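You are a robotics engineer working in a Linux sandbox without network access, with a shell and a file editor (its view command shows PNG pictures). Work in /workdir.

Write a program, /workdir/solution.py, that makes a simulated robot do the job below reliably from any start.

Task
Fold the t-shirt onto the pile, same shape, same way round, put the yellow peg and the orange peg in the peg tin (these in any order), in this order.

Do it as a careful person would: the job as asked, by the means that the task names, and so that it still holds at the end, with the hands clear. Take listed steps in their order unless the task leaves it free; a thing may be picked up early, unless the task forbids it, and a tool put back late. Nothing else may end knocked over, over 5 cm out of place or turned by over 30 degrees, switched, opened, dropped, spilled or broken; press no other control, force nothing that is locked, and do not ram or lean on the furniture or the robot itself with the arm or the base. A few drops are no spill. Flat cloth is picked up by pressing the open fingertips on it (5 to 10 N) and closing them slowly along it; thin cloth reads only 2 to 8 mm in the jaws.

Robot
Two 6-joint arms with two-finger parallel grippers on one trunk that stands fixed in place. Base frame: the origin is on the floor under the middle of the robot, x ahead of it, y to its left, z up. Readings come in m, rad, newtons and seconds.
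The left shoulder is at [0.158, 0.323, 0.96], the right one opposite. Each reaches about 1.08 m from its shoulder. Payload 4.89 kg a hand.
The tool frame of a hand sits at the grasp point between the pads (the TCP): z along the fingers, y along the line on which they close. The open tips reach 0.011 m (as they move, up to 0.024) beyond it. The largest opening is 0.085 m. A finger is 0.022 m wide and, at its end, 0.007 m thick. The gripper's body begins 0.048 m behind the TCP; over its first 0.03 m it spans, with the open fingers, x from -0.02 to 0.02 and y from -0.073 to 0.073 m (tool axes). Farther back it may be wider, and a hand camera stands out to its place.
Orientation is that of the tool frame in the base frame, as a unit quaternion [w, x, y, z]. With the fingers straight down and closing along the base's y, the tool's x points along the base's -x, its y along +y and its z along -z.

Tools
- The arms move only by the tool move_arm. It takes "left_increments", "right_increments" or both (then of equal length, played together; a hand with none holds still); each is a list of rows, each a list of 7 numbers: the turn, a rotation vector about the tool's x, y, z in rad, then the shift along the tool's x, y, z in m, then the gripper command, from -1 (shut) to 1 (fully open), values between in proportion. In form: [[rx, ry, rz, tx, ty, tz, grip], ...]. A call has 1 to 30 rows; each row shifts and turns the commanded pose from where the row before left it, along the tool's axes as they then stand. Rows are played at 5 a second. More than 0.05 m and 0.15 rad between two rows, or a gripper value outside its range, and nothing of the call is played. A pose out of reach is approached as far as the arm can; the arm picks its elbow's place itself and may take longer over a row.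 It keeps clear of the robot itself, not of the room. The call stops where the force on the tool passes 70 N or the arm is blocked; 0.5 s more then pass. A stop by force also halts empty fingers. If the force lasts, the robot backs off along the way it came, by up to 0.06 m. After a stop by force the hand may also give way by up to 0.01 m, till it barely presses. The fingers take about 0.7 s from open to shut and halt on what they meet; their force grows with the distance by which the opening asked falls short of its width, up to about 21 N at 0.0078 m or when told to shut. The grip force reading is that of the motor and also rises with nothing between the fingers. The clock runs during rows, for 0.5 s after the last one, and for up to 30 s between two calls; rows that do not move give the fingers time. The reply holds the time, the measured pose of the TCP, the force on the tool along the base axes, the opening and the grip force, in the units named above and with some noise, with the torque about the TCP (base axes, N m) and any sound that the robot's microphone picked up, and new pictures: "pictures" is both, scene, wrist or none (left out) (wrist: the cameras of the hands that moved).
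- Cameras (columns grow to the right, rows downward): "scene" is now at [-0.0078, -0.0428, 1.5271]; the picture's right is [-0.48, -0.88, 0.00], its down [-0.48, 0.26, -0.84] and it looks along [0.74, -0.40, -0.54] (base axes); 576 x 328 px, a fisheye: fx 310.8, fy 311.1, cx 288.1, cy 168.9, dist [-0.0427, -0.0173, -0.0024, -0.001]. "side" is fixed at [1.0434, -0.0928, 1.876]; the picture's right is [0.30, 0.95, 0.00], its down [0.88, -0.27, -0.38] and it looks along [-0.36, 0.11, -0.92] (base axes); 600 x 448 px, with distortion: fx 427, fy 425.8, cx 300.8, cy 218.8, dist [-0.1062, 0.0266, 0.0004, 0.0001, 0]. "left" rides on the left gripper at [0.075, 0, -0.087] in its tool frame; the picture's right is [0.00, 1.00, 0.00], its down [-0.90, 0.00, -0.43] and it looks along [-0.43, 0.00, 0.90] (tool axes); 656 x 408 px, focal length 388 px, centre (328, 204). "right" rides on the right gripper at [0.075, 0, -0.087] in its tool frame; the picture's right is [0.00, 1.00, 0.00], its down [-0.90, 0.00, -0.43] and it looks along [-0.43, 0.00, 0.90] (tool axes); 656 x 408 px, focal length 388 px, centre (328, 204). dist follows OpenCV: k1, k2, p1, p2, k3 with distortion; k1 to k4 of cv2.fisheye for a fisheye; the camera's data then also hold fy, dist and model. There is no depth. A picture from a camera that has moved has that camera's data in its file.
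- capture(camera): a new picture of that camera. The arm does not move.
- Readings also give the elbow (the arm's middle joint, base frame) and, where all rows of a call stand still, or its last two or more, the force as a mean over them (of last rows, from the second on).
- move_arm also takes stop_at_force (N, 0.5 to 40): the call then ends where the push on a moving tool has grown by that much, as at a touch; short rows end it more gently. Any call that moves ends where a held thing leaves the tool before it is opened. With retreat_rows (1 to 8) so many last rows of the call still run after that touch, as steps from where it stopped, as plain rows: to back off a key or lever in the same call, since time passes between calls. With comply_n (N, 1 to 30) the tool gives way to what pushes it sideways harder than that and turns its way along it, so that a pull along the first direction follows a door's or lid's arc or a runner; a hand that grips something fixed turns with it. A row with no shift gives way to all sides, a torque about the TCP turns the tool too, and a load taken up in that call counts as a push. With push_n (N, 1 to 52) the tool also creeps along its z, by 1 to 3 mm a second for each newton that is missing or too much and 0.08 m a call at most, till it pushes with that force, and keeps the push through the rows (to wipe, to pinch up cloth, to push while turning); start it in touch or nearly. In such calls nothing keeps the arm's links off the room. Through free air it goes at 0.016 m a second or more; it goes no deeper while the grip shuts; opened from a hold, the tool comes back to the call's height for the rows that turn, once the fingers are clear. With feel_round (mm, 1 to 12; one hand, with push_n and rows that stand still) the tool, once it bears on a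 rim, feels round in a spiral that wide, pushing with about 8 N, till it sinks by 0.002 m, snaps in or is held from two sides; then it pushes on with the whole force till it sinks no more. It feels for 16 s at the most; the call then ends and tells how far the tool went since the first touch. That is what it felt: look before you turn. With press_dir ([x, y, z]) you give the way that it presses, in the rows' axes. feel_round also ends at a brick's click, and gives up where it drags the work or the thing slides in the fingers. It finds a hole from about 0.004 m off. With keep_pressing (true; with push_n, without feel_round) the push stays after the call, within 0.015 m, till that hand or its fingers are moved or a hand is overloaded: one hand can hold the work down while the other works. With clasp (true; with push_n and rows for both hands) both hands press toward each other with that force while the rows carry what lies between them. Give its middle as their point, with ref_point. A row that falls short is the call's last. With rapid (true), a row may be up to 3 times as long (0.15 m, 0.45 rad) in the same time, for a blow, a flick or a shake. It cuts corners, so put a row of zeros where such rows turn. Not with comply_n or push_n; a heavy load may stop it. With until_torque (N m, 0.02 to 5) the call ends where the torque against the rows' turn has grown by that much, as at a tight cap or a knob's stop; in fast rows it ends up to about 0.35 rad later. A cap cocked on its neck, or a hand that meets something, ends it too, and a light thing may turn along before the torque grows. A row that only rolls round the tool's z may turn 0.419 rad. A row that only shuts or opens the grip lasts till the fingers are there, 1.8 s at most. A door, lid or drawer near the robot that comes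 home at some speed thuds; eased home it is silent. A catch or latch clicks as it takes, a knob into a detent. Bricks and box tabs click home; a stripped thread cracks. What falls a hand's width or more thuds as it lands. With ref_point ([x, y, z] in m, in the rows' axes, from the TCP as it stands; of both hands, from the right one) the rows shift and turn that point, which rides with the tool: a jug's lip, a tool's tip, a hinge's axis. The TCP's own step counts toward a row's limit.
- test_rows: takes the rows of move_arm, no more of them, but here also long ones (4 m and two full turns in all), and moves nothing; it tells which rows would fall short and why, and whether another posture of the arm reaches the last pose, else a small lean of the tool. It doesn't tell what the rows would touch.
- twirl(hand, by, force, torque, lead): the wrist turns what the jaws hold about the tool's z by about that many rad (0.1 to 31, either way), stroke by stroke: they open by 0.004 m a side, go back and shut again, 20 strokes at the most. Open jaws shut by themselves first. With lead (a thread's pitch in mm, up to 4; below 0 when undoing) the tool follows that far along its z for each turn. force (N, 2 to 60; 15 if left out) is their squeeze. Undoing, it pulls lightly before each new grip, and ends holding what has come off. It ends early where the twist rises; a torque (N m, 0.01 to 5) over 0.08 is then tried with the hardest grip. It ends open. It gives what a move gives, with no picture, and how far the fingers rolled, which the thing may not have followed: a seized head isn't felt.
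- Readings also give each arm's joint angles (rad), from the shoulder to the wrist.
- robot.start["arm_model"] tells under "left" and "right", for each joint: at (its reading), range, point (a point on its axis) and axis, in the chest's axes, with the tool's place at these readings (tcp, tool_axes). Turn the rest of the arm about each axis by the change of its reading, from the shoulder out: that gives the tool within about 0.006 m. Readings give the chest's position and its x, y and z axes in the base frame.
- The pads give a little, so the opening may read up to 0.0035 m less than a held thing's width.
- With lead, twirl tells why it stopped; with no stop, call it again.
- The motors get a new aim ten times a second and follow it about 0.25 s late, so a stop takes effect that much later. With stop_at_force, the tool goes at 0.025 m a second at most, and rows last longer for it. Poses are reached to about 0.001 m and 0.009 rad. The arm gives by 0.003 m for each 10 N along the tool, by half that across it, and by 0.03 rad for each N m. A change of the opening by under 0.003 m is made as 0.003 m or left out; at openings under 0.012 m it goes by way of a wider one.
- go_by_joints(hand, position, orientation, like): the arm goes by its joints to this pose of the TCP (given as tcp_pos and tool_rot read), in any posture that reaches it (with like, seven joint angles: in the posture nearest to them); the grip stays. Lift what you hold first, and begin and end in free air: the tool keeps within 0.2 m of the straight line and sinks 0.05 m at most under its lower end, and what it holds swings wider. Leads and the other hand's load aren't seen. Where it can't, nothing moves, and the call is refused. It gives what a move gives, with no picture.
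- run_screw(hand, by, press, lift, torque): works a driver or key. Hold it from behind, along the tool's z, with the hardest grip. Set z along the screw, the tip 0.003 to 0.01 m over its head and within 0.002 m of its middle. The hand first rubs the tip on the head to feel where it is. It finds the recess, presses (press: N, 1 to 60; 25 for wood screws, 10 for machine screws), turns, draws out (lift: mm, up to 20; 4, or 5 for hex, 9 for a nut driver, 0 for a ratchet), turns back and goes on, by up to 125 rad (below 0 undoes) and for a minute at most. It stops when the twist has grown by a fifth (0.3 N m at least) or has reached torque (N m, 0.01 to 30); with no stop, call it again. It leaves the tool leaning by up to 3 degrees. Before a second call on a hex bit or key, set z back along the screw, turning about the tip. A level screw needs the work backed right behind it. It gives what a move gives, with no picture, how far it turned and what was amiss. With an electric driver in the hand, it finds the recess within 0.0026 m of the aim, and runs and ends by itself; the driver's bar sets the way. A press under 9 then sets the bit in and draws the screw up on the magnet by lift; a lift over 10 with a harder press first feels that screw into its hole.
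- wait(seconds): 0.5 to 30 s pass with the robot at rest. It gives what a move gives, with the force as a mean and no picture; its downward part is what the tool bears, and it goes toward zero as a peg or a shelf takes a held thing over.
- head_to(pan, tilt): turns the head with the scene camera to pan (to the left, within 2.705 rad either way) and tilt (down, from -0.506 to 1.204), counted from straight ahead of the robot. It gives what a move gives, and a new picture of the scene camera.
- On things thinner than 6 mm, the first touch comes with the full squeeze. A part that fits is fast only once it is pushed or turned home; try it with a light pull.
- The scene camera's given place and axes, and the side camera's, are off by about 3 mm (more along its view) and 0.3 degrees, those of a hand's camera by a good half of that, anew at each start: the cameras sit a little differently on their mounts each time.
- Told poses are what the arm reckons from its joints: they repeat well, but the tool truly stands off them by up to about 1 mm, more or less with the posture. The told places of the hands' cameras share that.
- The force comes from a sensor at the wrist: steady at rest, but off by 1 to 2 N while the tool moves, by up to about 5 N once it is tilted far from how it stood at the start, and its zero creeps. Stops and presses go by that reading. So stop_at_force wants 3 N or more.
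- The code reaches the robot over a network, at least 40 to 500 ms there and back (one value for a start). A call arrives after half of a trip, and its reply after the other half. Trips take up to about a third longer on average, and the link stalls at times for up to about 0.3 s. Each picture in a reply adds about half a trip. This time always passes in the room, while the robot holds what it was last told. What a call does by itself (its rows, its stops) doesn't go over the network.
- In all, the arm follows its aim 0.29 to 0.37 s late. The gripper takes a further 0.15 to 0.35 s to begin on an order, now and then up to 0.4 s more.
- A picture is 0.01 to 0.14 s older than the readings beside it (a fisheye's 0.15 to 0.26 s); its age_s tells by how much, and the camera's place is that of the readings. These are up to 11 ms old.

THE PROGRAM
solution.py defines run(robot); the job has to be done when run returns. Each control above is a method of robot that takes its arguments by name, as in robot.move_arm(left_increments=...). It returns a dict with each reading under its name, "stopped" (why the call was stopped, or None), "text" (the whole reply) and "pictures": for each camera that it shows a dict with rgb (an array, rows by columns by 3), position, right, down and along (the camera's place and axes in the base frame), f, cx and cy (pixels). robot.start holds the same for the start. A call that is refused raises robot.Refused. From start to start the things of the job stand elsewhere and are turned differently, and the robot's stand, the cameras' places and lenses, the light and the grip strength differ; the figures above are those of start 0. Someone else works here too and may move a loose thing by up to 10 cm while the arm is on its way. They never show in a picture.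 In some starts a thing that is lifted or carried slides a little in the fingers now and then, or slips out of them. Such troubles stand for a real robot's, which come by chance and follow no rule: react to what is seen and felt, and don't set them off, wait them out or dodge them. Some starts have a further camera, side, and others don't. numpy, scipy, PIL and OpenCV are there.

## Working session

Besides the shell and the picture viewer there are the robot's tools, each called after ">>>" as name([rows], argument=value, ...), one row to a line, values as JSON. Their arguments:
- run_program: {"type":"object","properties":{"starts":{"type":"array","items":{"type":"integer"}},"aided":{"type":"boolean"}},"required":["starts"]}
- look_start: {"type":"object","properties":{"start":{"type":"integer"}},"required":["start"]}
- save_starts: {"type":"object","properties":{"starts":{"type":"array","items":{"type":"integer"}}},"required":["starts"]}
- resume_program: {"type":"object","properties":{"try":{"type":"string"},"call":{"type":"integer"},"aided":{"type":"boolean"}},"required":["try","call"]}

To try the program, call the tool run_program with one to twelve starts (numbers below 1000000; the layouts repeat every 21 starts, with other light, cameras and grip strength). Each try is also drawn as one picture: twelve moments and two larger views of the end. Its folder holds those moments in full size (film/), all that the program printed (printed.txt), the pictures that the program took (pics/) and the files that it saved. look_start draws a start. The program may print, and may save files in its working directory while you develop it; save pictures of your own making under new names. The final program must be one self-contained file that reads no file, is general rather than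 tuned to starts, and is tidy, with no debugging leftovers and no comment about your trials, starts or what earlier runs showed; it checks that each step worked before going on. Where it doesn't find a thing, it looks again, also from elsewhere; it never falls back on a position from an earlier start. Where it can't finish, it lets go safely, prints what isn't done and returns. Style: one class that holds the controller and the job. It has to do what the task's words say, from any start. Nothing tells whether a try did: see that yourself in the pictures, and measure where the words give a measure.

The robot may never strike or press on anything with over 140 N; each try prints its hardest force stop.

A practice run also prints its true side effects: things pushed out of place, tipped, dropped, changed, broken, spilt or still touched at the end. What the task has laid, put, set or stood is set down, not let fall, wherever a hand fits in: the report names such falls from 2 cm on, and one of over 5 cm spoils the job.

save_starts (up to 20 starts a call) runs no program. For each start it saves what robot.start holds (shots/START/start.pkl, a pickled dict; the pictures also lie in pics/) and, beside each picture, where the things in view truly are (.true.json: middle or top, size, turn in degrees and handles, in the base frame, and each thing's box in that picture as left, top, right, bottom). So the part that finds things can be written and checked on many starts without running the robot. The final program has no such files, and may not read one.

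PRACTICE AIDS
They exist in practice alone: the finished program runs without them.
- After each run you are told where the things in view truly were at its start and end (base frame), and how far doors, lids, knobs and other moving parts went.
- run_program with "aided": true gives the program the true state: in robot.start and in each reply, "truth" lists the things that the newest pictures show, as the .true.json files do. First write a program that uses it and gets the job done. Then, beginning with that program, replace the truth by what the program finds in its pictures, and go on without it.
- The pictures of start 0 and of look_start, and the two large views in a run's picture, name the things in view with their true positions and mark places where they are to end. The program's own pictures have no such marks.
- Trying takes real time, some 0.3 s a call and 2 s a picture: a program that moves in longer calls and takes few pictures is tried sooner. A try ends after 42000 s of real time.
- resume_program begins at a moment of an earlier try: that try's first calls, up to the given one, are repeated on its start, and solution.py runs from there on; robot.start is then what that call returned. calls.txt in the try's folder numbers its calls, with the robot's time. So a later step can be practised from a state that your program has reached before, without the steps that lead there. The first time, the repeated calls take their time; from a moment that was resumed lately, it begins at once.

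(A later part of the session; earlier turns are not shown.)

```bash
cd /workdir && wc -l src/main.py && sed -n 1,420p src/main.py
```

```text
1019 src/main.py
"""Fold a crumpled t-shirt onto its pile, then put two pegs in the peg tin.

Places are complex numbers in the table's frame: the real part is the depth from
the table's near edge, the imaginary part runs to the left along that edge.
Heights are counted from the table top.
"""
from collections import namedtuple

import cv2
import numpy as np
from scipy.spatial.transform import Rotation

# A pose of the fingertips. `lean` is the way the fingers point, as long as their angle from upright.
Pose = namedtuple("Pose", "at height yaw lean width")
Place = namedtuple("Place", "at yaw")

HANDS = ("left", "right")
SIDE = {"left": 1, "right": -1}
DEG = np.pi / 180
DOWN = np.diag([-1.0, 1.0, -1.0])
FULL_OPENING = 0.085
USUAL_TABLE_HEIGHT = 0.74
FRONT_FACE = 0.016  # seen from the head, the table's front face adds this much to its top
UPRIGHT_REACH = 0.915
CORNERS = np.array([1 + 1j, -1 + 1j, -1 - 1j, 1 - 1j])
PEGS = ("yellow peg", "orange peg")
HEM_HALF = 0.205  # from the hem to the line on which the shirt is halved
HALF_WIDTH = 0.088  # of the folded shirt
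PINCH_LINE = 0.068  # this far from the pile's middle, both fingers still bear on it
PINCH_WIDTH = 0.035
TUCK_WIDTH = 0.035
REACH_IN = 0.085
TUCK_SPOTS = {"right": (0.058, 0.135), "left": (-0.07, 0.1)}  # how far toward the collar a hand grips; its lift

# Colours as (log red/green, log blue/green), counted from the colour of the table's wood.
COLOURS = {
    "wood": lambda r, b: (abs(r) < 0.11) & (abs(b) < 0.13),
    "shirt": lambda r, b: (b - r > 0.8) & (b > 0.3),
    "print": lambda r, b: (b < 0.15) & (r > -0.3),
    "pile": lambda r, b: (r > 0.22) & (b > 0.14),
    "tin": lambda r, b: (r < -0.36) & (b < 0.2),
    "yellow peg": lambda r, b: (b < -0.4) & (r < 0.24) & (r > -0.3),
    "orange peg": lambda r, b: (r > 0.3) & (b < -0.1),
}
# The height at which a thing's outline is seen, and the least area and greatest radius of that outline.
OUTLINES = {
    "shirt": (0.006, 0.012, 0.35),
    "pile": (0.03, 0.028, 0.2),
    "tin": (0.036, 0.008, 0.125),
    "yellow peg": (0.011, 0.0003, 0.065),
    "orange peg": (0.011, 0.0003, 0.065),
}


class LaundryRobot:
    def __init__(self, robot):
        self.robot = robot
        self.readings = dict(robot.start)
        self.table_z = USUAL_TABLE_HEIGHT
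        self.origin, self.inward = 0j, 1 + 0j
        self.table_ends = (0.0, 0.0)
        self.places = {}
        self.aim = {}
        self.picked = {}
        self.picture = None
        self.pile = self.pile_home = self.pile_spot = self.pile_size = self.pile_height = None
        self.tin_home = self.shirt_line = self.packet_offset = None
        self.read_aims()

    # ------------------------------------------------------------------ geometry

    @staticmethod
    def unit(angle):
        return np.exp(1j * angle)

    @staticmethod
    def wrap(angle, about=0.0, period=2 * np.pi):
        return about + (angle - about + period / 2) % period - period / 2

    @staticmethod
    def tip_length(width):
        """How far the fingertips reach beyond the TCP at this opening."""
        return np.sqrt(0.0572 ** 2 - max(width / 2 - 0.005, 0) ** 2) - 0.0332

    @staticmethod
    def distance_to_line(points, start, end):
        along = np.clip(((points - start) / (end - start + 1e-9)).real, 0, 1)
        return abs(points - start - along * (end - start))

    @staticmethod
    def rectangle(points):
        """The smallest rectangle round the points: its Place (yaw along its length) and size."""
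        (x, y), (a, b), angle = cv2.minAreaRect(np.c_[points.real, points.imag].astype(np.float32))
        return Place(complex(x, y), angle * DEG + (a < b) * np.pi / 2), complex(max(a, b), min(a, b))

    def to_base(self, at, height):
        flat = self.origin + np.asarray(at) * self.inward
        return np.stack([flat.real, flat.imag, np.broadcast_to(self.table_z + height, flat.shape)], -1)

    def to_table(self, point):
        return (complex(point[0], point[1]) - self.origin) / self.inward

    def shoulder(self, hand):
        return self.to_table(self.robot.start["arm_model"][hand]["point"][0])

    def heading(self, hand, at):
        return np.angle(at - self.shoulder(hand))

    def tool_frame(self, pose):
        """The TCP and the tool's axes in the base frame."""
        lean = pose.lean * self.inward
        axes = (Rotation.from_rotvec([lean.imag, -lean.real, 0])
                * Rotation.from_rotvec([0, 0, pose.yaw + np.angle(self.inward)])).as_matrix() @ DOWN
        return self.to_base(pose.at, pose.height) - self.tip_length(pose.width) * axes[:, 2], axes

    def measured_pose(self, hand, width, about):
        w, x, y, z = self.readings[hand + "_tool_rot"]
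        axes = Rotation.from_quat([x, y, z, w]).as_matrix()
        tip = np.array(self.readings[hand + "_tcp_pos"]) + self.tip_length(width) * axes[:, 2]
        lean = np.arccos(np.clip(-axes[2, 2], -1, 1)) * self.unit(np.arctan2(axes[1, 2], axes[0, 2]))
        upright = Rotation.from_rotvec([-lean.imag, lean.real, 0]).as_matrix() @ axes @ DOWN
        yaw = np.arctan2(upright[1, 0], upright[0, 0]) - np.angle(self.inward)
        return Pose(self.to_table(tip), tip[2] - self.table_z, self.wrap(yaw, about), lean / self.inward, width)

    def spare_reach(self, hand, pose):
        """How much farther the arm could stretch in this pose."""
        tcp, axes = self.tool_frame(pose)
        shoulder = np.add(self.robot.start["arm_model"][hand]["point"][0], self.robot.start["chest position"])
        wrist = tcp - 0.242 * axes[:, 2] - shoulder
        pan = np.arctan2(wrist[1], wrist[0]) + SIDE[hand] * np.arcsin(min(0.134 / np.hypot(*wrist[:2]), 1))
        across = np.array([-np.sin(pan), np.cos(pan), 0])
        link = np.cross(axes[:, 2], across)
        return 0.817 - np.linalg.norm(wrist - 0.1 * link / np.linalg.norm(link) + SIDE[hand] * 0.134 * across)

    def in_reach(self, hand, pose):
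        """The pose, leaned away from the shoulder as far as the arm needs to get there."""
        step = 2 * DEG * self.unit(self.heading(hand, pose.at))
        while self.spare_reach(hand, pose) < 0.01 and abs(pose.lean) < 75 * DEG:
            pose = pose._replace(lean=pose.lean + step)
        return pose

    def level_in_reach(self, hand, pose):
        """The pose brought into reach, first by the lean that keeps both fingertips level."""
        step = 2 * DEG * self.unit(self.wrap(pose.yaw, self.heading(hand, pose.at), np.pi))
        while self.spare_reach(hand, pose) < 0.01 and abs(pose.lean + step) < 38 * DEG:
            pose = pose._replace(lean=pose.lean + step)
        return self.in_reach(hand, pose)

    def grip_pose(self, hand, at, yaw, width, play=0.0, most_lean=42):
        """A pose with both fingertips level, as upright and as near this yaw as reach allows, or None."""
        heading = self.heading(hand, at)
        turns = np.arange(-play, play + 1, 5)
        options = sorted(((lean, turn) for lean in range(0, most_lean + 1, 3) for turn in turns),
                         key=lambda option: option[0] + 0.7 * abs(option[1]))
        for lean, turn in options:
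            way = self.wrap(yaw + turn * DEG, heading, np.pi)
            pose = Pose(at, 0.0, way, lean * DEG * self.unit(way), width)
            if self.spare_reach(hand, pose) > 0.01:
                return pose
        return None

    # ------------------------------------------------------------------ motion

    def call(self, control, **arguments):
        reply = getattr(self.robot, control)(**arguments)
        self.readings.update(reply)
        return reply

    def read_aims(self):
        for hand in HANDS:
            width = min(self.readings[hand + "_opening"], FULL_OPENING)
            self.aim[hand] = self.measured_pose(hand, width, 0.0)

    def force(self, hand):
        return np.array(self.readings[hand + "_ft_force"])

    def opening(self, hand):
        return self.readings[hand + "_opening"]

    def move(self, *steps, **options):
        """Play the steps and return the last reply.

        A step maps hands to poses; "stride" is its longest row (m), "rows" their least number.
        """
        hands = [hand for hand in HANDS if any(hand in step for step in steps)]
        rows = {hand: [] for hand in hands}
        for step in steps:
            goals = {hand: step.get(hand, self.aim[hand]) for hand in hands}
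            stride, count = step.get("stride", 0.048), step.get("rows", 1)
            for hand, goal in goals.items():
                start = self.aim[hand]
                shift = np.linalg.norm(self.tool_frame(goal)[0] - self.tool_frame(start)[0])
                turn = np.hypot(goal.yaw - start.yaw, abs(goal.lean - start.lean))
                count = max(count, int(np.ceil(max(shift / stride, turn / (2.9 * max(stride, 0.048))))))
            for hand, goal in goals.items():
                rows[hand] += self.rows_between(self.aim[hand], goal, count)
                self.aim[hand] = goal
        for first in range(0, len(rows[hands[0]]), 30):
            part = {hand + "_increments": rows[hand][first:first + 30] for hand in hands}
            table = np.concatenate(list(part.values()))
            rapid = (np.linalg.norm(table[:, :3], axis=1).max() > 0.149
                     or np.linalg.norm(table[:, 3:6], axis=1).max() > 0.0499)
            reply = self.call("move_arm", **part, **options, **({"rapid": True} if rapid else {}))
            if reply["stopped"]:
                break
        for hand in hands:
            aim = self.aim[hand]
            miss = np.linalg.norm(self.tool_frame(aim)[0] - self.readings[hand + "_tcp_pos"])
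            if reply["stopped"] or miss > 0.012:
                self.aim[hand] = self.measured_pose(hand, aim.width, aim.yaw)
        return reply

    def rows_between(self, start, goal, count):
        rows = []
        tcp, axes = self.tool_frame(start)
        for index in range(1, count + 1):
            pose = Pose(*(a + (b - a) * index / count for a, b in zip(start, goal)))
            next_tcp, next_axes = self.tool_frame(pose)
            row = [*Rotation.from_matrix(axes.T @ next_axes).as_rotvec(), *(axes.T @ (next_tcp - tcp)),
                   np.clip(2 * pose.width / FULL_OPENING - 1, -1, 1)]
            rows.append([float(value) for value in row])
            tcp, axes = next_tcp, next_axes
        return rows

    def raised(self, hand, pose, height):
        return self.in_reach(hand, pose._replace(height=height))

    def rest_pose(self, hand):
        return Pose(self.shoulder(hand) + 0.4, 0.3, 0.0, 0j, FULL_OPENING)

    def travel(self, goals, clearance=0.12):
        """Steps that take hands to these poses, up and over whatever lies on the table."""
        up = {hand: self.raised(hand, self.aim[hand], clearance)
              for hand in goals if self.aim[hand].height < clearance - 0.01}
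        over = {hand: self.raised(hand, goal, max(goal.height, clearance)) for hand, goal in goals.items()}
        steps = [{**up, "stride": 0.07}] if up else []
        steps.append({**over, "stride": 0.12})
        if any(goal.height < clearance for goal in goals.values()):
            steps.append({**goals, "stride": 0.06})
        return steps

    def rest(self):
        self.move(*self.travel({hand: self.rest_pose(hand) for hand in HANDS}))

    def with_other_resting(self, hand, pose):
        return {**{other: self.rest_pose(other) for other in HANDS}, hand: pose}

    def touch(self, hand, at, expected):
        """Feel for the height of a surface."""
        pose = self.in_reach(hand, Pose(at, expected + 0.03, self.heading(hand, at), 0j, 0.0))
        self.move(*self.travel(self.with_other_resting(hand, pose), expected + 0.12), {"rows": 2})
        if not self.move({hand: pose._replace(height=expected - 0.04)}, stop_at_force=5)["stopped"]:
            raise RuntimeError("felt no surface where one was expected")
        return self.aim[hand].height - 0.011 * np.sin(abs(pose.lean))

    # ------------------------------------------------------------------ vision

    @staticmethod
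    def project(camera, points):
        ray = (points - camera["position"]) @ np.array([camera["right"], camera["down"], camera["along"]]).T
        flat = (ray[..., 0] + 1j * ray[..., 1]) / np.maximum(ray[..., 2], 1e-3)
        if camera.get("model") == "fisheye":
            angle = np.minimum(np.arctan(abs(flat)), 1.3)
            flat = flat / (abs(flat) + 1e-9) * angle * np.polyval([*camera["dist"][::-1], 1], angle ** 2)
        return (camera["f"] * flat.real + camera["cx"],
                camera.get("fy", camera["f"]) * flat.imag + camera["cy"])

    @staticmethod
    def tints(picture):
        """Log red/green, log blue/green and log brightness of each pixel, counted from the wood's."""
        logs = np.log(cv2.GaussianBlur(picture["rgb"].astype(np.float32), (0, 0), 0.6) + 4)
        tints = np.dstack([logs[..., 0] - logs[..., 1], logs[..., 2] - logs[..., 1], logs[..., 1]])
        lit = tints[tints[..., 2] > 3.5]
        counts, reds, blues = np.histogram2d(lit[:, 0], lit[:, 1], [40, 50], [[0.05, 0.45], [-0.7, -0.2]])
        counts = cv2.GaussianBlur(counts, (0, 0), 2)
        peaks = (counts == cv2.dilate(counts, np.ones((7, 7)))) & (counts >= 0.12 * counts.max())
        yellowest = blues[:-1] < blues[peaks.any(axis=0).argmax()] + 0.12
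        red, blue = np.unravel_index((counts * yellowest).argmax(), counts.shape)
        wood = lit[(abs(lit[:, 0] - reds[red]) < 0.06) & (abs(lit[:, 1] - blues[blue]) < 0.06)]
        return tints - (np.median(wood, axis=0) if len(wood) > 500 else np.float32([0.22, -0.39, 4.6]))

    def top_view(self, picture, centre, half, height, step):
        """A grid of places round the centre, and the tints that the picture shows there at this height."""
        if "tints" not in picture:
            picture["tints"] = self.tints(picture)
        ticks = np.arange(-half, half, step)
        grid = centre + ticks[:, None] + 1j * ticks[None, :]
        columns, rows = self.project(picture, self.to_base(grid, height))
        return grid, cv2.remap(picture["tints"], columns.astype(np.float32), rows.astype(np.float32),
                               cv2.INTER_LINEAR, borderValue=(0, 0, -9))

    @staticmethod
    def coloured(view, name, darkest=-1.7):
        return COLOURS[name](view[..., 0], view[..., 1]) & (view[..., 2] > darkest)

    @staticmethod
    def morph(mask, operation, size):
        kernel = cv2.getStructuringElement(cv2.MORPH_ELLIPSE, (size, size))
        return cv2.morphologyEx(mask.astype(np.uint8), operation, kernel) > 0

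    @staticmethod
    def patches(mask):
        """The mask's patches with their holes filled, largest first."""
        contours, _ = cv2.findContours(mask.astype(np.uint8), cv2.RETR_EXTERNAL, cv2.CHAIN_APPROX_NONE)
        return [cv2.drawContours(np.zeros(mask.shape, np.uint8), [contour], 0, 1, -1) > 0
                for contour in sorted(contours, key=cv2.contourArea, reverse=True)[:6]]

    def on_table(self, at, margin=0.0):
        return ((at.real > margin) & (at.real < 0.7 - margin)
                & (at.imag > self.table_ends[0] + margin) & (at.imag < self.table_ends[1] - margin))

    def outline(self, picture, name, centre, half, step, whole=True):
        """The places that a thing covers, or None; unless `whole`, a part of it may be hidden."""
        height, area, radius = OUTLINES[name]
        grid, view = self.top_view(picture, centre, half, height, step)
        blurred = name in PEGS and not whole
        mask = self.coloured(view * (2, 2, 1) if blurred else view, name)
        mask = self.morph(mask & self.on_table(grid, 0.025 if blurred else 0.0), cv2.MORPH_CLOSE, 5)
        hidden = view[..., 2] < -1.25
        hidden[[0, -1], :] = hidden[:, [0, -1]] = True
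        patches = self.patches(self.morph(mask, cv2.MORPH_OPEN, 3))
        for patch in sorted(patches, key=lambda patch: -(view[patch, :2] ** 4).sum()):
            points = grid[patch]
            if len(points) * step ** 2 < area * (1 if whole else 0.3) or abs(points - points.mean()).max() > radius:
                continue
            inner, outer = (self.morph(patch, cv2.MORPH_DILATE, 2 * int(gap / step) + 1) for gap in (0.008, 0.018))
            ring = outer & ~inner & self.on_table(grid)
            if self.coloured(view, "wood")[ring].mean() > 0.35 and (hidden[ring].mean() < 0.08 or not whole):
                return points
        return None

    def scene_picture(self, pan):
        return self.call("head_to", pan=float(pan), tilt=0.72)["pictures"]["scene"]

    def look_at(self, hand, at, height, way=None):
        """A picture of this place from a hand's camera."""
        way = self.heading(hand, at) if way is None else way
        pose = Pose(at + (0.09 - 0.58 * height) * self.unit(way), height, way, 0j, FULL_OPENING)
        while self.spare_reach(hand, pose) < 0.01:
            pose = pose._replace(at=pose.at - 0.01 * self.unit(way))
        self.move(*self.travel(self.with_other_resting(hand, pose)), {"rows": 1})
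        self.picture = self.call("capture", camera=hand)["pictures"][hand]
        return self.picture

    def nearer_hand(self, *places):
        return min(HANDS, key=lambda hand: max(abs(at - self.shoulder(hand)) for at in places))

    def find_table(self, picture):
        """Set the table's frame from the straight edge of wood that faces the robot."""
        grid, view = self.top_view(picture, self.to_table((0.6, 0)), 1.2, 0.0, 0.005)
        wood = self.morph(self.coloured(view, "wood", -0.75), cv2.MORPH_CLOSE, 3)
        top = np.any([np.zeros_like(wood)] + [patch for patch in self.patches(self.morph(wood, cv2.MORPH_OPEN, 7))
                                              if patch.sum() > 2500], axis=0)
        if top.sum() < 8000:
            return False
        inner = self.origin + grid[top][::10] * self.inward
        rim = self.origin + grid[top & ~self.morph(top, cv2.MORPH_ERODE, 3)] * self.inward

        def edge_points(angle):
            depth = (rim / self.unit(angle)).real
            lines = np.percentile((inner / self.unit(angle)).real, 8) - np.arange(0, 0.2, 0.004)
            near = abs(depth - lines[:, None]) < 0.007
            return rim[near[near.sum(axis=1).argmax()]]

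        rough = max(np.arange(-60, 60, 0.5) * DEG, key=lambda angle: len(edge_points(angle)))
        edge = edge_points(rough) / self.unit(rough)
        if len(edge) < 80 or not 0.3 < edge.real.mean() < 1.0:
            return False
        self.inward = self.unit(rough - np.arctan(np.polyfit(edge.imag, edge.real, 1)[0]))
        self.origin = (np.median((edge_points(rough) / self.inward).real) + FRONT_FACE) * self.inward
        self.table_ends = (0.0, 0.0)
        self.widen_table(picture)
        self.read_aims()
        return True

    def widen_table(self, picture):
        """Let the table's ends take in all of its top that the picture shows."""
        grid, view = self.top_view(picture, 0j, 1.3, 0.0, 0.005)
        wood = self.coloured(view, "wood", -0.75)
        bands = [wood[(grid.real[:, 0] > depth) & (grid.real[:, 0] < depth + 0.06)].mean(axis=0) > 0.9
                 for depth in (0.01, 0.2, 0.4)]
        top = np.r_[self.table_ends, grid.imag[0, self.morph(np.any(bands, axis=0)[None], cv2.MORPH_OPEN, 9)[0]]]
        self.table_ends = (top.min(), top.max())

    def rough_place(self, picture, name):
        points = self.outline(picture, name, 0.3 + 1j * np.mean(self.table_ends), 0.9, 0.003, whole=False)
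        return None if points is None else points.mean()

    def sightings(self, name):
        """Where a thing may be: where it was last seen, then where the head and the hands see it."""
        yield self.places.get(name)
        self.rest()
        yield self.rough_place(self.scene_picture(np.angle(self.inward)), name)
        for at in 0.24 + 1j * np.linspace(self.table_ends[0] + 0.15, self.table_ends[1] - 0.2, 5):
            self.widen_table(self.look_at(self.nearer_hand(at), at, 0.42))
            yield self.rough_place(self.picture, name)

    def inspect(self, name):
        """Look at a thing from close by and return its outline."""
        height, half, step = (0.31, 0.36, 0.0015) if name in ("shirt", "pile") else (0.2, 0.22, 0.001)
        for at in self.sightings(name):
            for extra in (0.0, 0.1, 0.05):
                if at is None:
                    break
                picture = self.look_at(self.nearer_hand(at), at, height + extra)
                points = self.outline(picture, name, at, half, step)
                if points is not None:
                    self.places[name] = points.mean()
                    return points
                at = self.rough_place(picture, name)
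        raise RuntimeError(f"the {name} is nowhere to be seen")

    def glance(self, picture):
        """Note roughly where everything is, and look for what this picture does not show."""
        for name in OUTLINES:
            at = self.rough_place(picture, name)
            if at is None:
                self.inspect(name)
            else:
                self.places[name] = at
```

```bash
cd /workdir && sed -n 420,760p src/main.py
```

```text
                self.places[name] = at

    def survey(self):
        """Find the table and, roughly, everything on it."""
        self.rest()
        if not any(self.find_table(self.scene_picture(pan)) for pan in (0, -0.7, 0.7)):
            raise RuntimeError("the table is nowhere to be seen")
        picture = self.scene_picture(np.angle(self.inward))
        self.find_table(picture)
        self.glance(picture)

    # ------------------------------------------------------------------ pegs and tin

    def peg_place(self, name):
        points = self.inspect(name)
        middle = points.mean()
        yaw = np.angle(((points - middle) ** 2).sum()) / 2
        along = ((points - middle) / self.unit(yaw)).real
        return Place(middle + (along.max() + along.min()) / 2 * self.unit(yaw), yaw)

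    def tin_place(self):
        return self.rectangle(self.inspect("tin"))

    def carry(self, hand, grip, goal, lift, thickness, opening):
        """Grip a thing, carry it to the goal and set it down; tell whether it stayed in the hand."""
        def holding():
            return thickness[0] < self.opening(hand) < thickness[1]

        self.move(*self.travel({hand: grip._replace(height=grip.height + 0.05)}), {hand: grip})
        self.move({hand: grip._replace(width=0.0), "rows": 3}, {"rows": 2})
        grip, goal = self.aim[hand], goal._replace(width=0.0)
        held = holding()
        if held:
            reply = self.move({hand: grip._replace(height=grip.height + lift)},
                              {hand: goal._replace(height=goal.height + lift), "stride": 0.04},
                              {hand: goal._replace(height=goal.height + min(lift, 0.02))})
            held = not reply["stopped"] and holding()
        if held:
            self.move({hand: goal._replace(height=goal.height - 0.001)}, stop_at_force=4)
        self.move({hand: self.aim[hand]._replace(width=opening), "rows": 2}, {"rows": 2},
                  {hand: self.raised(hand, self.aim[hand]._replace(width=opening), 0.09)})
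        return held

    def move_peg(self, name, peg, goal, floor=0.0):
        """Take a peg to a Place; a goal without a yaw keeps the peg's own."""
        hand = self.nearer_hand(peg.at, goal.at)
        grip = self.grip_pose(hand, peg.at, peg.yaw, 0.045, play=35)
        if grip is None:
            raise RuntimeError(f"the {name} is out of reach")
        skew = abs(self.wrap(grip.yaw - peg.yaw, 0, np.pi))
        grip = grip._replace(height=0.004 + 0.011 * np.sin(abs(grip.lean)), width=0.042 + 0.04 * skew)
        yaw = grip.yaw if goal.yaw is None else self.wrap(goal.yaw, self.heading(hand, goal.at), np.pi)
        down = Pose(goal.at, grip.height + floor, yaw, abs(grip.lean) * self.unit(yaw), 0.0)
        if self.carry(hand, grip, self.in_reach(hand, down), 0.065, (0.009, 0.026), 0.027):
            self.places[name] = goal.at
            return True
        self.places[name] = self.aim[hand].at
        return False

    def slide_tin(self, goal):
        """Hold the tin by its rim and move it, just clear of the table, to a Place."""
        for _ in range(4):
            tin, size = self.tin_place()
            turn = self.wrap(goal.yaw - tin.yaw, 0, np.pi)
            if abs(tin.at - goal.at) < 0.015 and abs(turn) < 10 * DEG:
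                return
            hand = self.nearer_hand(tin.at, goal.at)
            options = []
            for wall in range(4):
                way = self.unit(tin.yaw + wall * np.pi / 2)
                rim = way * ((size.imag if wall % 2 else size.real) / 2 - 0.004)
                yaw = self.wrap(np.angle(way) + np.pi / 2, self.heading(hand, tin.at), np.pi)
                for lean in np.arange(0, 36, 5) * DEG:
                    grip = Pose(tin.at + rim, 0.018, yaw, lean * self.unit(yaw), 0.04)
                    down = Pose(goal.at + rim * self.unit(turn), 0.018, yaw + turn,
                                lean * self.unit(yaw + turn), 0.0)
                    spare = min(self.spare_reach(hand, grip), self.spare_reach(hand, down))
                    twisted = abs(down.yaw - self.heading(hand, down.at)) > 150 * DEG
                    options.append((lean + abs(rim) + twisted + 100 * max(0.01 - spare, 0), grip, down))
            _, grip, down = min(options, key=lambda option: option[0])
            held = self.carry(hand, grip, down, 0.005, (0.0012, 0.009), 0.04)
            self.places["tin"] = goal.at if held else self.aim[hand].at
        raise RuntimeError("the tin would not go where it should")

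    def free_spot(self, start, radius, allowed):
        """The handiest place for a thing of this size among those that the test allows."""
        spots = (np.arange(0, 0.6, 0.01)[:, None] + 1j * np.arange(-1.2, 1.2, 0.01)).ravel()
        spots = spots[self.on_table(spots, radius + 0.015) & allowed(spots)]
        if not len(spots):
            raise RuntimeError("there is no free place on the table")
        stretch = np.min([np.maximum(abs(spots - self.shoulder(hand)), abs(start - self.shoulder(hand)) - 0.1)
                          for hand in HANDS], axis=0)
        return spots[np.argmin(abs(spots - start) + 6 * np.maximum(stretch - UPRIGHT_REACH, 0))]

    def clear_of_work(self, at):
        """How far places are from the strip of table on which the shirt and the pile will move."""
        return np.maximum(at.real - 0.35, at.imag - self.shirt_line - 0.23)

    def make_room(self):
        """Move the pegs and the tin out of the way, as far as they are in it."""
        home = parking = self.tin_place()[0].at
        if self.clear_of_work(home) < 0.05:
            parking = self.free_spot(home, 0.07, lambda at: self.clear_of_work(at) > 0.055)
        for name, other in zip(PEGS, PEGS[::-1]):
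            def room(at):
                return np.minimum(self.clear_of_work(at) - 0.03, self.distance_to_line(at, home, parking) - 0.125)

            for _ in range(3):
                at = self.places[name]
                if self.clear_of_work(at) > 0.02 and (parking == home or room(at) > -0.015):
                    break
                peg = self.peg_place(name)
                spot = self.free_spot(peg.at, 0.035, lambda at: (room(at) > 0) & (abs(at - self.places[other]) > 0.1))
                self.move_peg(name, peg, Place(spot, 0.0))
        if parking != home:
            self.tin_home, _ = self.tin_place()
            deep = parking.real - 0.35 > parking.imag - self.shirt_line - 0.23
            self.slide_tin(Place(parking, np.pi / 2 if deep else 0.0))

    def lies_in_tin(self, name, tin, size):
        """Whether the last picture shows the whole peg within the tin's walls."""
        grid, view = self.top_view(self.picture, tin.at, 0.15, 0.015, 0.001)
        local = (grid - tin.at) / self.unit(tin.yaw)
        peg = self.morph(self.coloured(view * (1.8, 1.8, 1), name, -2.5), cv2.MORPH_OPEN, 3)
        inside = local[peg & (abs(local.real) < size.real / 2) & (abs(local.imag) < size.imag / 2)]
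        return len(inside) > 250 and self.rectangle(inside)[1].real > 0.055

    def put_pegs_in_tin(self):
        yaw = None
        for name, side in zip(PEGS, (1, -1)):
            for _ in range(6):
                tin, size = self.tin_place()
                yaw = tin.yaw if yaw is None else self.wrap(tin.yaw, yaw, np.pi)
                if self.lies_in_tin(name, tin, size):
                    break
                peg = self.peg_place(name)
                hand = self.nearer_hand(peg.at, tin.at)
                if abs(peg.at - self.shoulder(hand)) > UPRIGHT_REACH + 0.07:
                    spot = self.free_spot(peg.at, 0.05, lambda at: np.min(
                        [abs(at - self.places[thing]) - (0.22 if thing in ("shirt", "pile") else 0.13)
                         for thing in OUTLINES if thing != name], axis=0) > 0)
                    self.move_peg(name, peg, Place(spot, None))
                    continue
                self.move_peg(name, peg, Place(tin.at + side * (0.018 + 0.014j) * self.unit(yaw), yaw), floor=0.004)
            else:
                raise RuntimeError(f"the {name} is not in the tin")

    # ------------------------------------------------------------------ the pile

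    def measure_pile(self):
        """Find the pile's size, its height and the end at which its collar lies."""
        points = self.inspect("pile")
        (at, yaw), self.pile_size = self.rectangle(points)
        local = (points - at) / self.unit(yaw)
        middle = local.real[abs(local.imag) < 0.02]
        notch_ahead = self.pile_size.real / 2 - middle.max() > self.pile_size.real / 2 + middle.min()
        self.pile = Place(at, self.wrap(yaw + (0 if notch_ahead else np.pi)))
        self.pile_height = self.touch("right", at - 0.04 * self.unit(self.pile.yaw), 0.04)

    def see_pile(self, loaded):
        """Where the pile is now, with or without the shirt on it."""
        if loaded:
            self.places["shirt"] = self.pile.at
            at, yaw = self.packet_place()
            yaw = self.wrap(yaw - self.packet_offset.yaw, self.pile.yaw, np.pi / 2)
            at -= self.packet_offset.at * self.unit(yaw)
        else:
            self.places["pile"] = self.pile.at
            (at, yaw), _ = self.rectangle(self.inspect("pile"))
            yaw = self.wrap(yaw, self.pile.yaw, np.pi)
        self.pile = Place(at, yaw)
        self.places["pile"] = at

    def push_contact(self, start, goal):
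        """For pushes along arcs between Places: the way to push in the pile's frame, the point
        of its side to push on, and how hard such a push is to keep steady (above 1: too hard)."""
        turn = goal.yaw - start.yaw
        way = (goal.at - start.at) * self.unit(-start.yaw - turn / 2) / np.sinc(turn / 2 / np.pi)
        feet = 0.42 * (CORNERS.real * self.pile_size.real + 1j * CORNERS.imag * self.pile_size.imag)
        friction = self.unit(np.angle(way[..., None] + 1j * turn[..., None] * feet))
        moment = (np.conj(feet) * friction).imag.sum(-1)
        quarter = np.round(np.angle(friction.sum(-1)) / (np.pi / 2))
        normal = self.unit(quarter * np.pi / 2)
        force = friction.sum(-1) / normal + 1e-6
        depth = np.where(quarter % 2, self.pile_size.imag, self.pile_size.real) / 2
        span = (self.pile_size.real + self.pile_size.imag) / 2 - depth
        offset = -(moment + depth * force.imag) / force.real
        difficulty = np.maximum(abs(np.angle(force)) / (24 * DEG), abs(offset) / (span - 0.04))
        return normal, (1j * np.clip(offset, 0.05 - span, span - 0.05) - depth) * normal, difficulty

    def along_arc(self, start, goal, part):
        turn = goal.yaw - start.yaw
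        bend = self.unit((part - 1) * turn / 2) * np.sinc(part * turn / 2 / np.pi) / np.sinc(turn / 2 / np.pi)
        return Place(start.at + (goal.at - start.at) * part * bend, start.yaw + part * turn)

    def push_cost(self, start, goal, loaded, left_limit):
        normal, contact, difficulty = self.push_contact(start, goal)
        cost = 1 + abs(goal.at - start.at) + difficulty ** 2 + 50 * np.maximum(difficulty - 1, 0)
        for part in (0.0, 0.33, 0.67, 1.0):
            at, yaw = self.along_arc(start, goal, part)
            tip, way = at + (contact - 0.03 * normal) * self.unit(yaw), normal * self.unit(yaw)
            stretch = np.min([abs(tip - 0.266 * np.sin(lean * DEG) * way - self.shoulder("right"))
                              for lean in ((15, 30) if loaded else (-25, 0, 30))], axis=0)
            cost = cost + 100 * np.maximum(stretch - UPRIGHT_REACH, 0)
            if part:
                width = (abs(np.sin(yaw)) * self.pile_size.real + abs(np.cos(yaw)) * self.pile_size.imag) / 2
                cost = cost + 100 * np.maximum(np.max([0.075 - at.real, at.real - 0.3, at.imag + width - left_limit,
                                                       self.table_ends[0] + 0.14 - at.imag], axis=0), 0)
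        return cost

    def next_push(self, goal, loaded, left_limit):
        """The end of the first push on the easiest way of up to three pushes to the goal."""
        random = np.random.default_rng(0)
        start = self.pile
        lateral, yaws = (start.at.imag, goal.at.imag), (start.yaw, goal.yaw)
        at = np.r_[start.at, goal.at, random.uniform(0.08, 0.28, 350)
                   + 1j * random.uniform(min(lateral) - 0.15, max(lateral) + 0.08, 350)]
        yaw = np.r_[yaws, random.uniform(min(yaws) - 0.4, max(yaws) + 0.4, 350)]
        cost = self.push_cost(Place(at[:, None], yaw[:, None]), Place(at[None, :], yaw[None, :]), loaded, left_limit)
        np.fill_diagonal(cost, 0)
        to_goal = (cost + cost[:, 1]).min(axis=1)
        best = 1 + np.argmin((cost[0] + to_goal)[1:])
        return Place(at[best], yaw[best])

    def push_pile(self, goal, loaded):
        """Push the lowest garment along an arc with the right hand's open fingers."""
        normal, contact, _ = self.push_contact(Place(*map(np.array, self.pile)), Place(*map(np.array, goal)))
        parts = np.linspace(0, 1, 2 + int((abs(goal.at - self.pile.at) + 0.1 * abs(goal.yaw - self.pile.yaw)) / 0.03))
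        track = [self.along_arc(self.pile, goal, part) for part in parts]
        middle = track[len(track) // 2]
        twist = self.wrap(middle.yaw + np.angle(normal), self.heading("right", middle.at), np.pi) - middle.yaw

        def pusher(place, gap, height=0.009):
            way = normal * self.unit(place.yaw)
            poses = [Pose(place.at + contact * self.unit(place.yaw) - (gap + 0.011) * way, height,
                          place.yaw + twist, lean * DEG * way, 0.07) for lean in (25, 15, 30, 5, -5, -15, -25)]
            return next((pose for pose in poses if self.spare_reach("right", pose) > 0.008),
                        max(poses, key=lambda pose: self.spare_reach("right", pose)))

        self.move(*self.travel({"right": pusher(track[0], 0.025)}, 0.13), {"rows": 1})
        self.move(*({"right": pusher(place, 0.0)} for place in track), {"rows": 1}, {"right": pusher(goal, 0.025)})
        self.pile = goal

    def slide_pile(self, goal, loaded, left_limit, slack):
        """Push the pile till it stands within this distance of a Place, and turned about as little."""
        for attempt in range(7):
            miss = max(abs(self.pile.at - goal.at), 0.13 * abs(self.pile.yaw - goal.yaw))
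            if miss < slack * (1 + 0.35 * max(attempt - 2, 0)):
                return
            self.push_pile(self.next_push(goal, loaded, left_limit), loaded)
            self.see_pile(loaded)
        raise RuntimeError("the pile would not go where it should")

    def plan_work(self):
        """Choose where the pile will stand, as far right as the left hand can work, and the shirt will lie."""
        lines = np.arange(*self.table_ends, 0.005)
        stretch = np.maximum(*(abs(corner + 1j * lines - self.shoulder("left"))
                               for corner in (0.18 + 0.075j, -0.01 - 0.12j)))
        line = min(lines[stretch < max(0.985, stretch.min() + 0.02)].min(), self.table_ends[1] - 0.56)
        self.pile_spot = Place(complex(0.11, line), -np.pi / 2)
        self.shirt_line = line + 0.32

    # ------------------------------------------------------------------ the shirt

    def holds_cloth(self, hand):
        return self.opening(hand) > 0.0012

    def pinch(self, grips, floor=0.0, taut=False):
        """Press the open fingertips on the cloth and close them, till both hands hold some.

        On cloth that lies taut, the hands draw together by as much as their fingers gather between them.
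        """
        middle = np.mean([pose.at for pose in grips.values()])
        grips = {hand: self.level_in_reach(hand, pose._replace(height=floor + 0.05)) for hand, pose in grips.items()}

        def at(height, gathered=0.0, shut=False):
            poses = {}
            for hand, pose in grips.items():
                inward = np.angle(middle - pose.at)
                slack = taut * gathered * pose.width / 2 * abs(np.sin(inward - pose.yaw)) * self.unit(inward)
                poses[hand] = pose._replace(at=pose.at + slack, width=0.0 if shut else pose.width,
                                            height=floor + height + 0.011 * np.sin(abs(pose.lean)))
            return poses

        approach = self.travel(at(0.05), floor + 0.1)
        for depth in (0.0005, 0.0015, 0.0025):
            self.move(*approach, at(0.008), {**at(-depth), "rows": 2}, *[at(-depth, 0.4)] * taut,
                      {**at(-depth, 1, True), "rows": 4}, {"rows": 3})
            grips = {hand: pose._replace(at=pose.at + 0.008 * self.unit(np.angle(middle - pose.at)))
                     for hand, pose in grips.items() if not self.holds_cloth(hand)}
            if not grips:
                self.picked = dict(self.aim)
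                return
            approach = [at(0.03, 1, True), {**at(0.03), "rows": 2}]
        raise RuntimeError("the fingers got no hold of the shirt")

    def let_go(self, away, opening=0.035):
        """Open the hands and draw them off the cloth, each by its shift."""
        opened = {hand: self.aim[hand]._replace(width=opening, height=self.aim[hand].height + 0.003) for hand in away}
        self.move({**opened, "rows": 2}, {"rows": 1},
                  {hand: self.raised(hand, pose._replace(at=pose.at + away[hand]), pose.height + 0.07)
                   for hand, pose in opened.items()})

    def carry_cloth(self, *steps, **options):
        """Move with cloth in both hands and tell whether it stayed there; if not, put it back."""
        if not self.move(*steps, **options)["stopped"] and all(map(self.holds_cloth, HANDS)):
            return True
        self.put_back()
        return False

    def put_back(self):
        self.move({hand: self.raised(hand, pose, pose.height + 0.015) for hand, pose in self.picked.items()})
        self.let_go({hand: 0j for hand in HANDS})

    def heap_mismatch(self, hand, points):
        """The area in which a hand's camera shows the shirt elsewhere than on these places."""
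        step = 0.003
        grid, view = self.top_view(self.call("capture", camera=hand)["pictures"][hand], points.mean(), 0.25, 0.01, step)
        cells = np.round((points - grid[0, 0]) / step)
        before = np.zeros(grid.shape, bool)
        before[tuple(np.clip(part, 0, len(grid) - 1).astype(int) for part in (cells.real, cells.imag))] = True
        changed = np.where(before, self.coloured(view, "wood"), self.coloured(view, "shirt"))
        return self.morph(changed & self.on_table(grid), cv2.MORPH_OPEN, 7).sum() * step ** 2

    def heap_grips(self):
        """Bring the hands over the two ends of the heap's longest span, and return their grips."""
        for _ in range(3):
            points = self.inspect("shirt")
            way = max(self.unit(np.arange(0, 180, 2) * DEG), key=lambda way: np.ptp((points / way).real))
            along = (points / way).real
            ends = {"left": along > along.max() - 0.031, "right": along < along.min() + 0.031}
            grips = {hand: self.grip_pose(hand, points[ends[hand]].mean(), np.angle(way) + twist * DEG, 0.05, play=40)
                     for hand, twist in (("left", 160), ("right", 70))}
            if None in grips.values():
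                raise RuntimeError("the shirt is out of reach")
            self.move(*self.travel({hand: self.raised(hand, pose, 0.1) for hand, pose in grips.items()}, 0.1),
                      {"rows": 1})
            if max(self.heap_mismatch(hand, points) for hand in HANDS) < 0.002:
                break
        return grips
```

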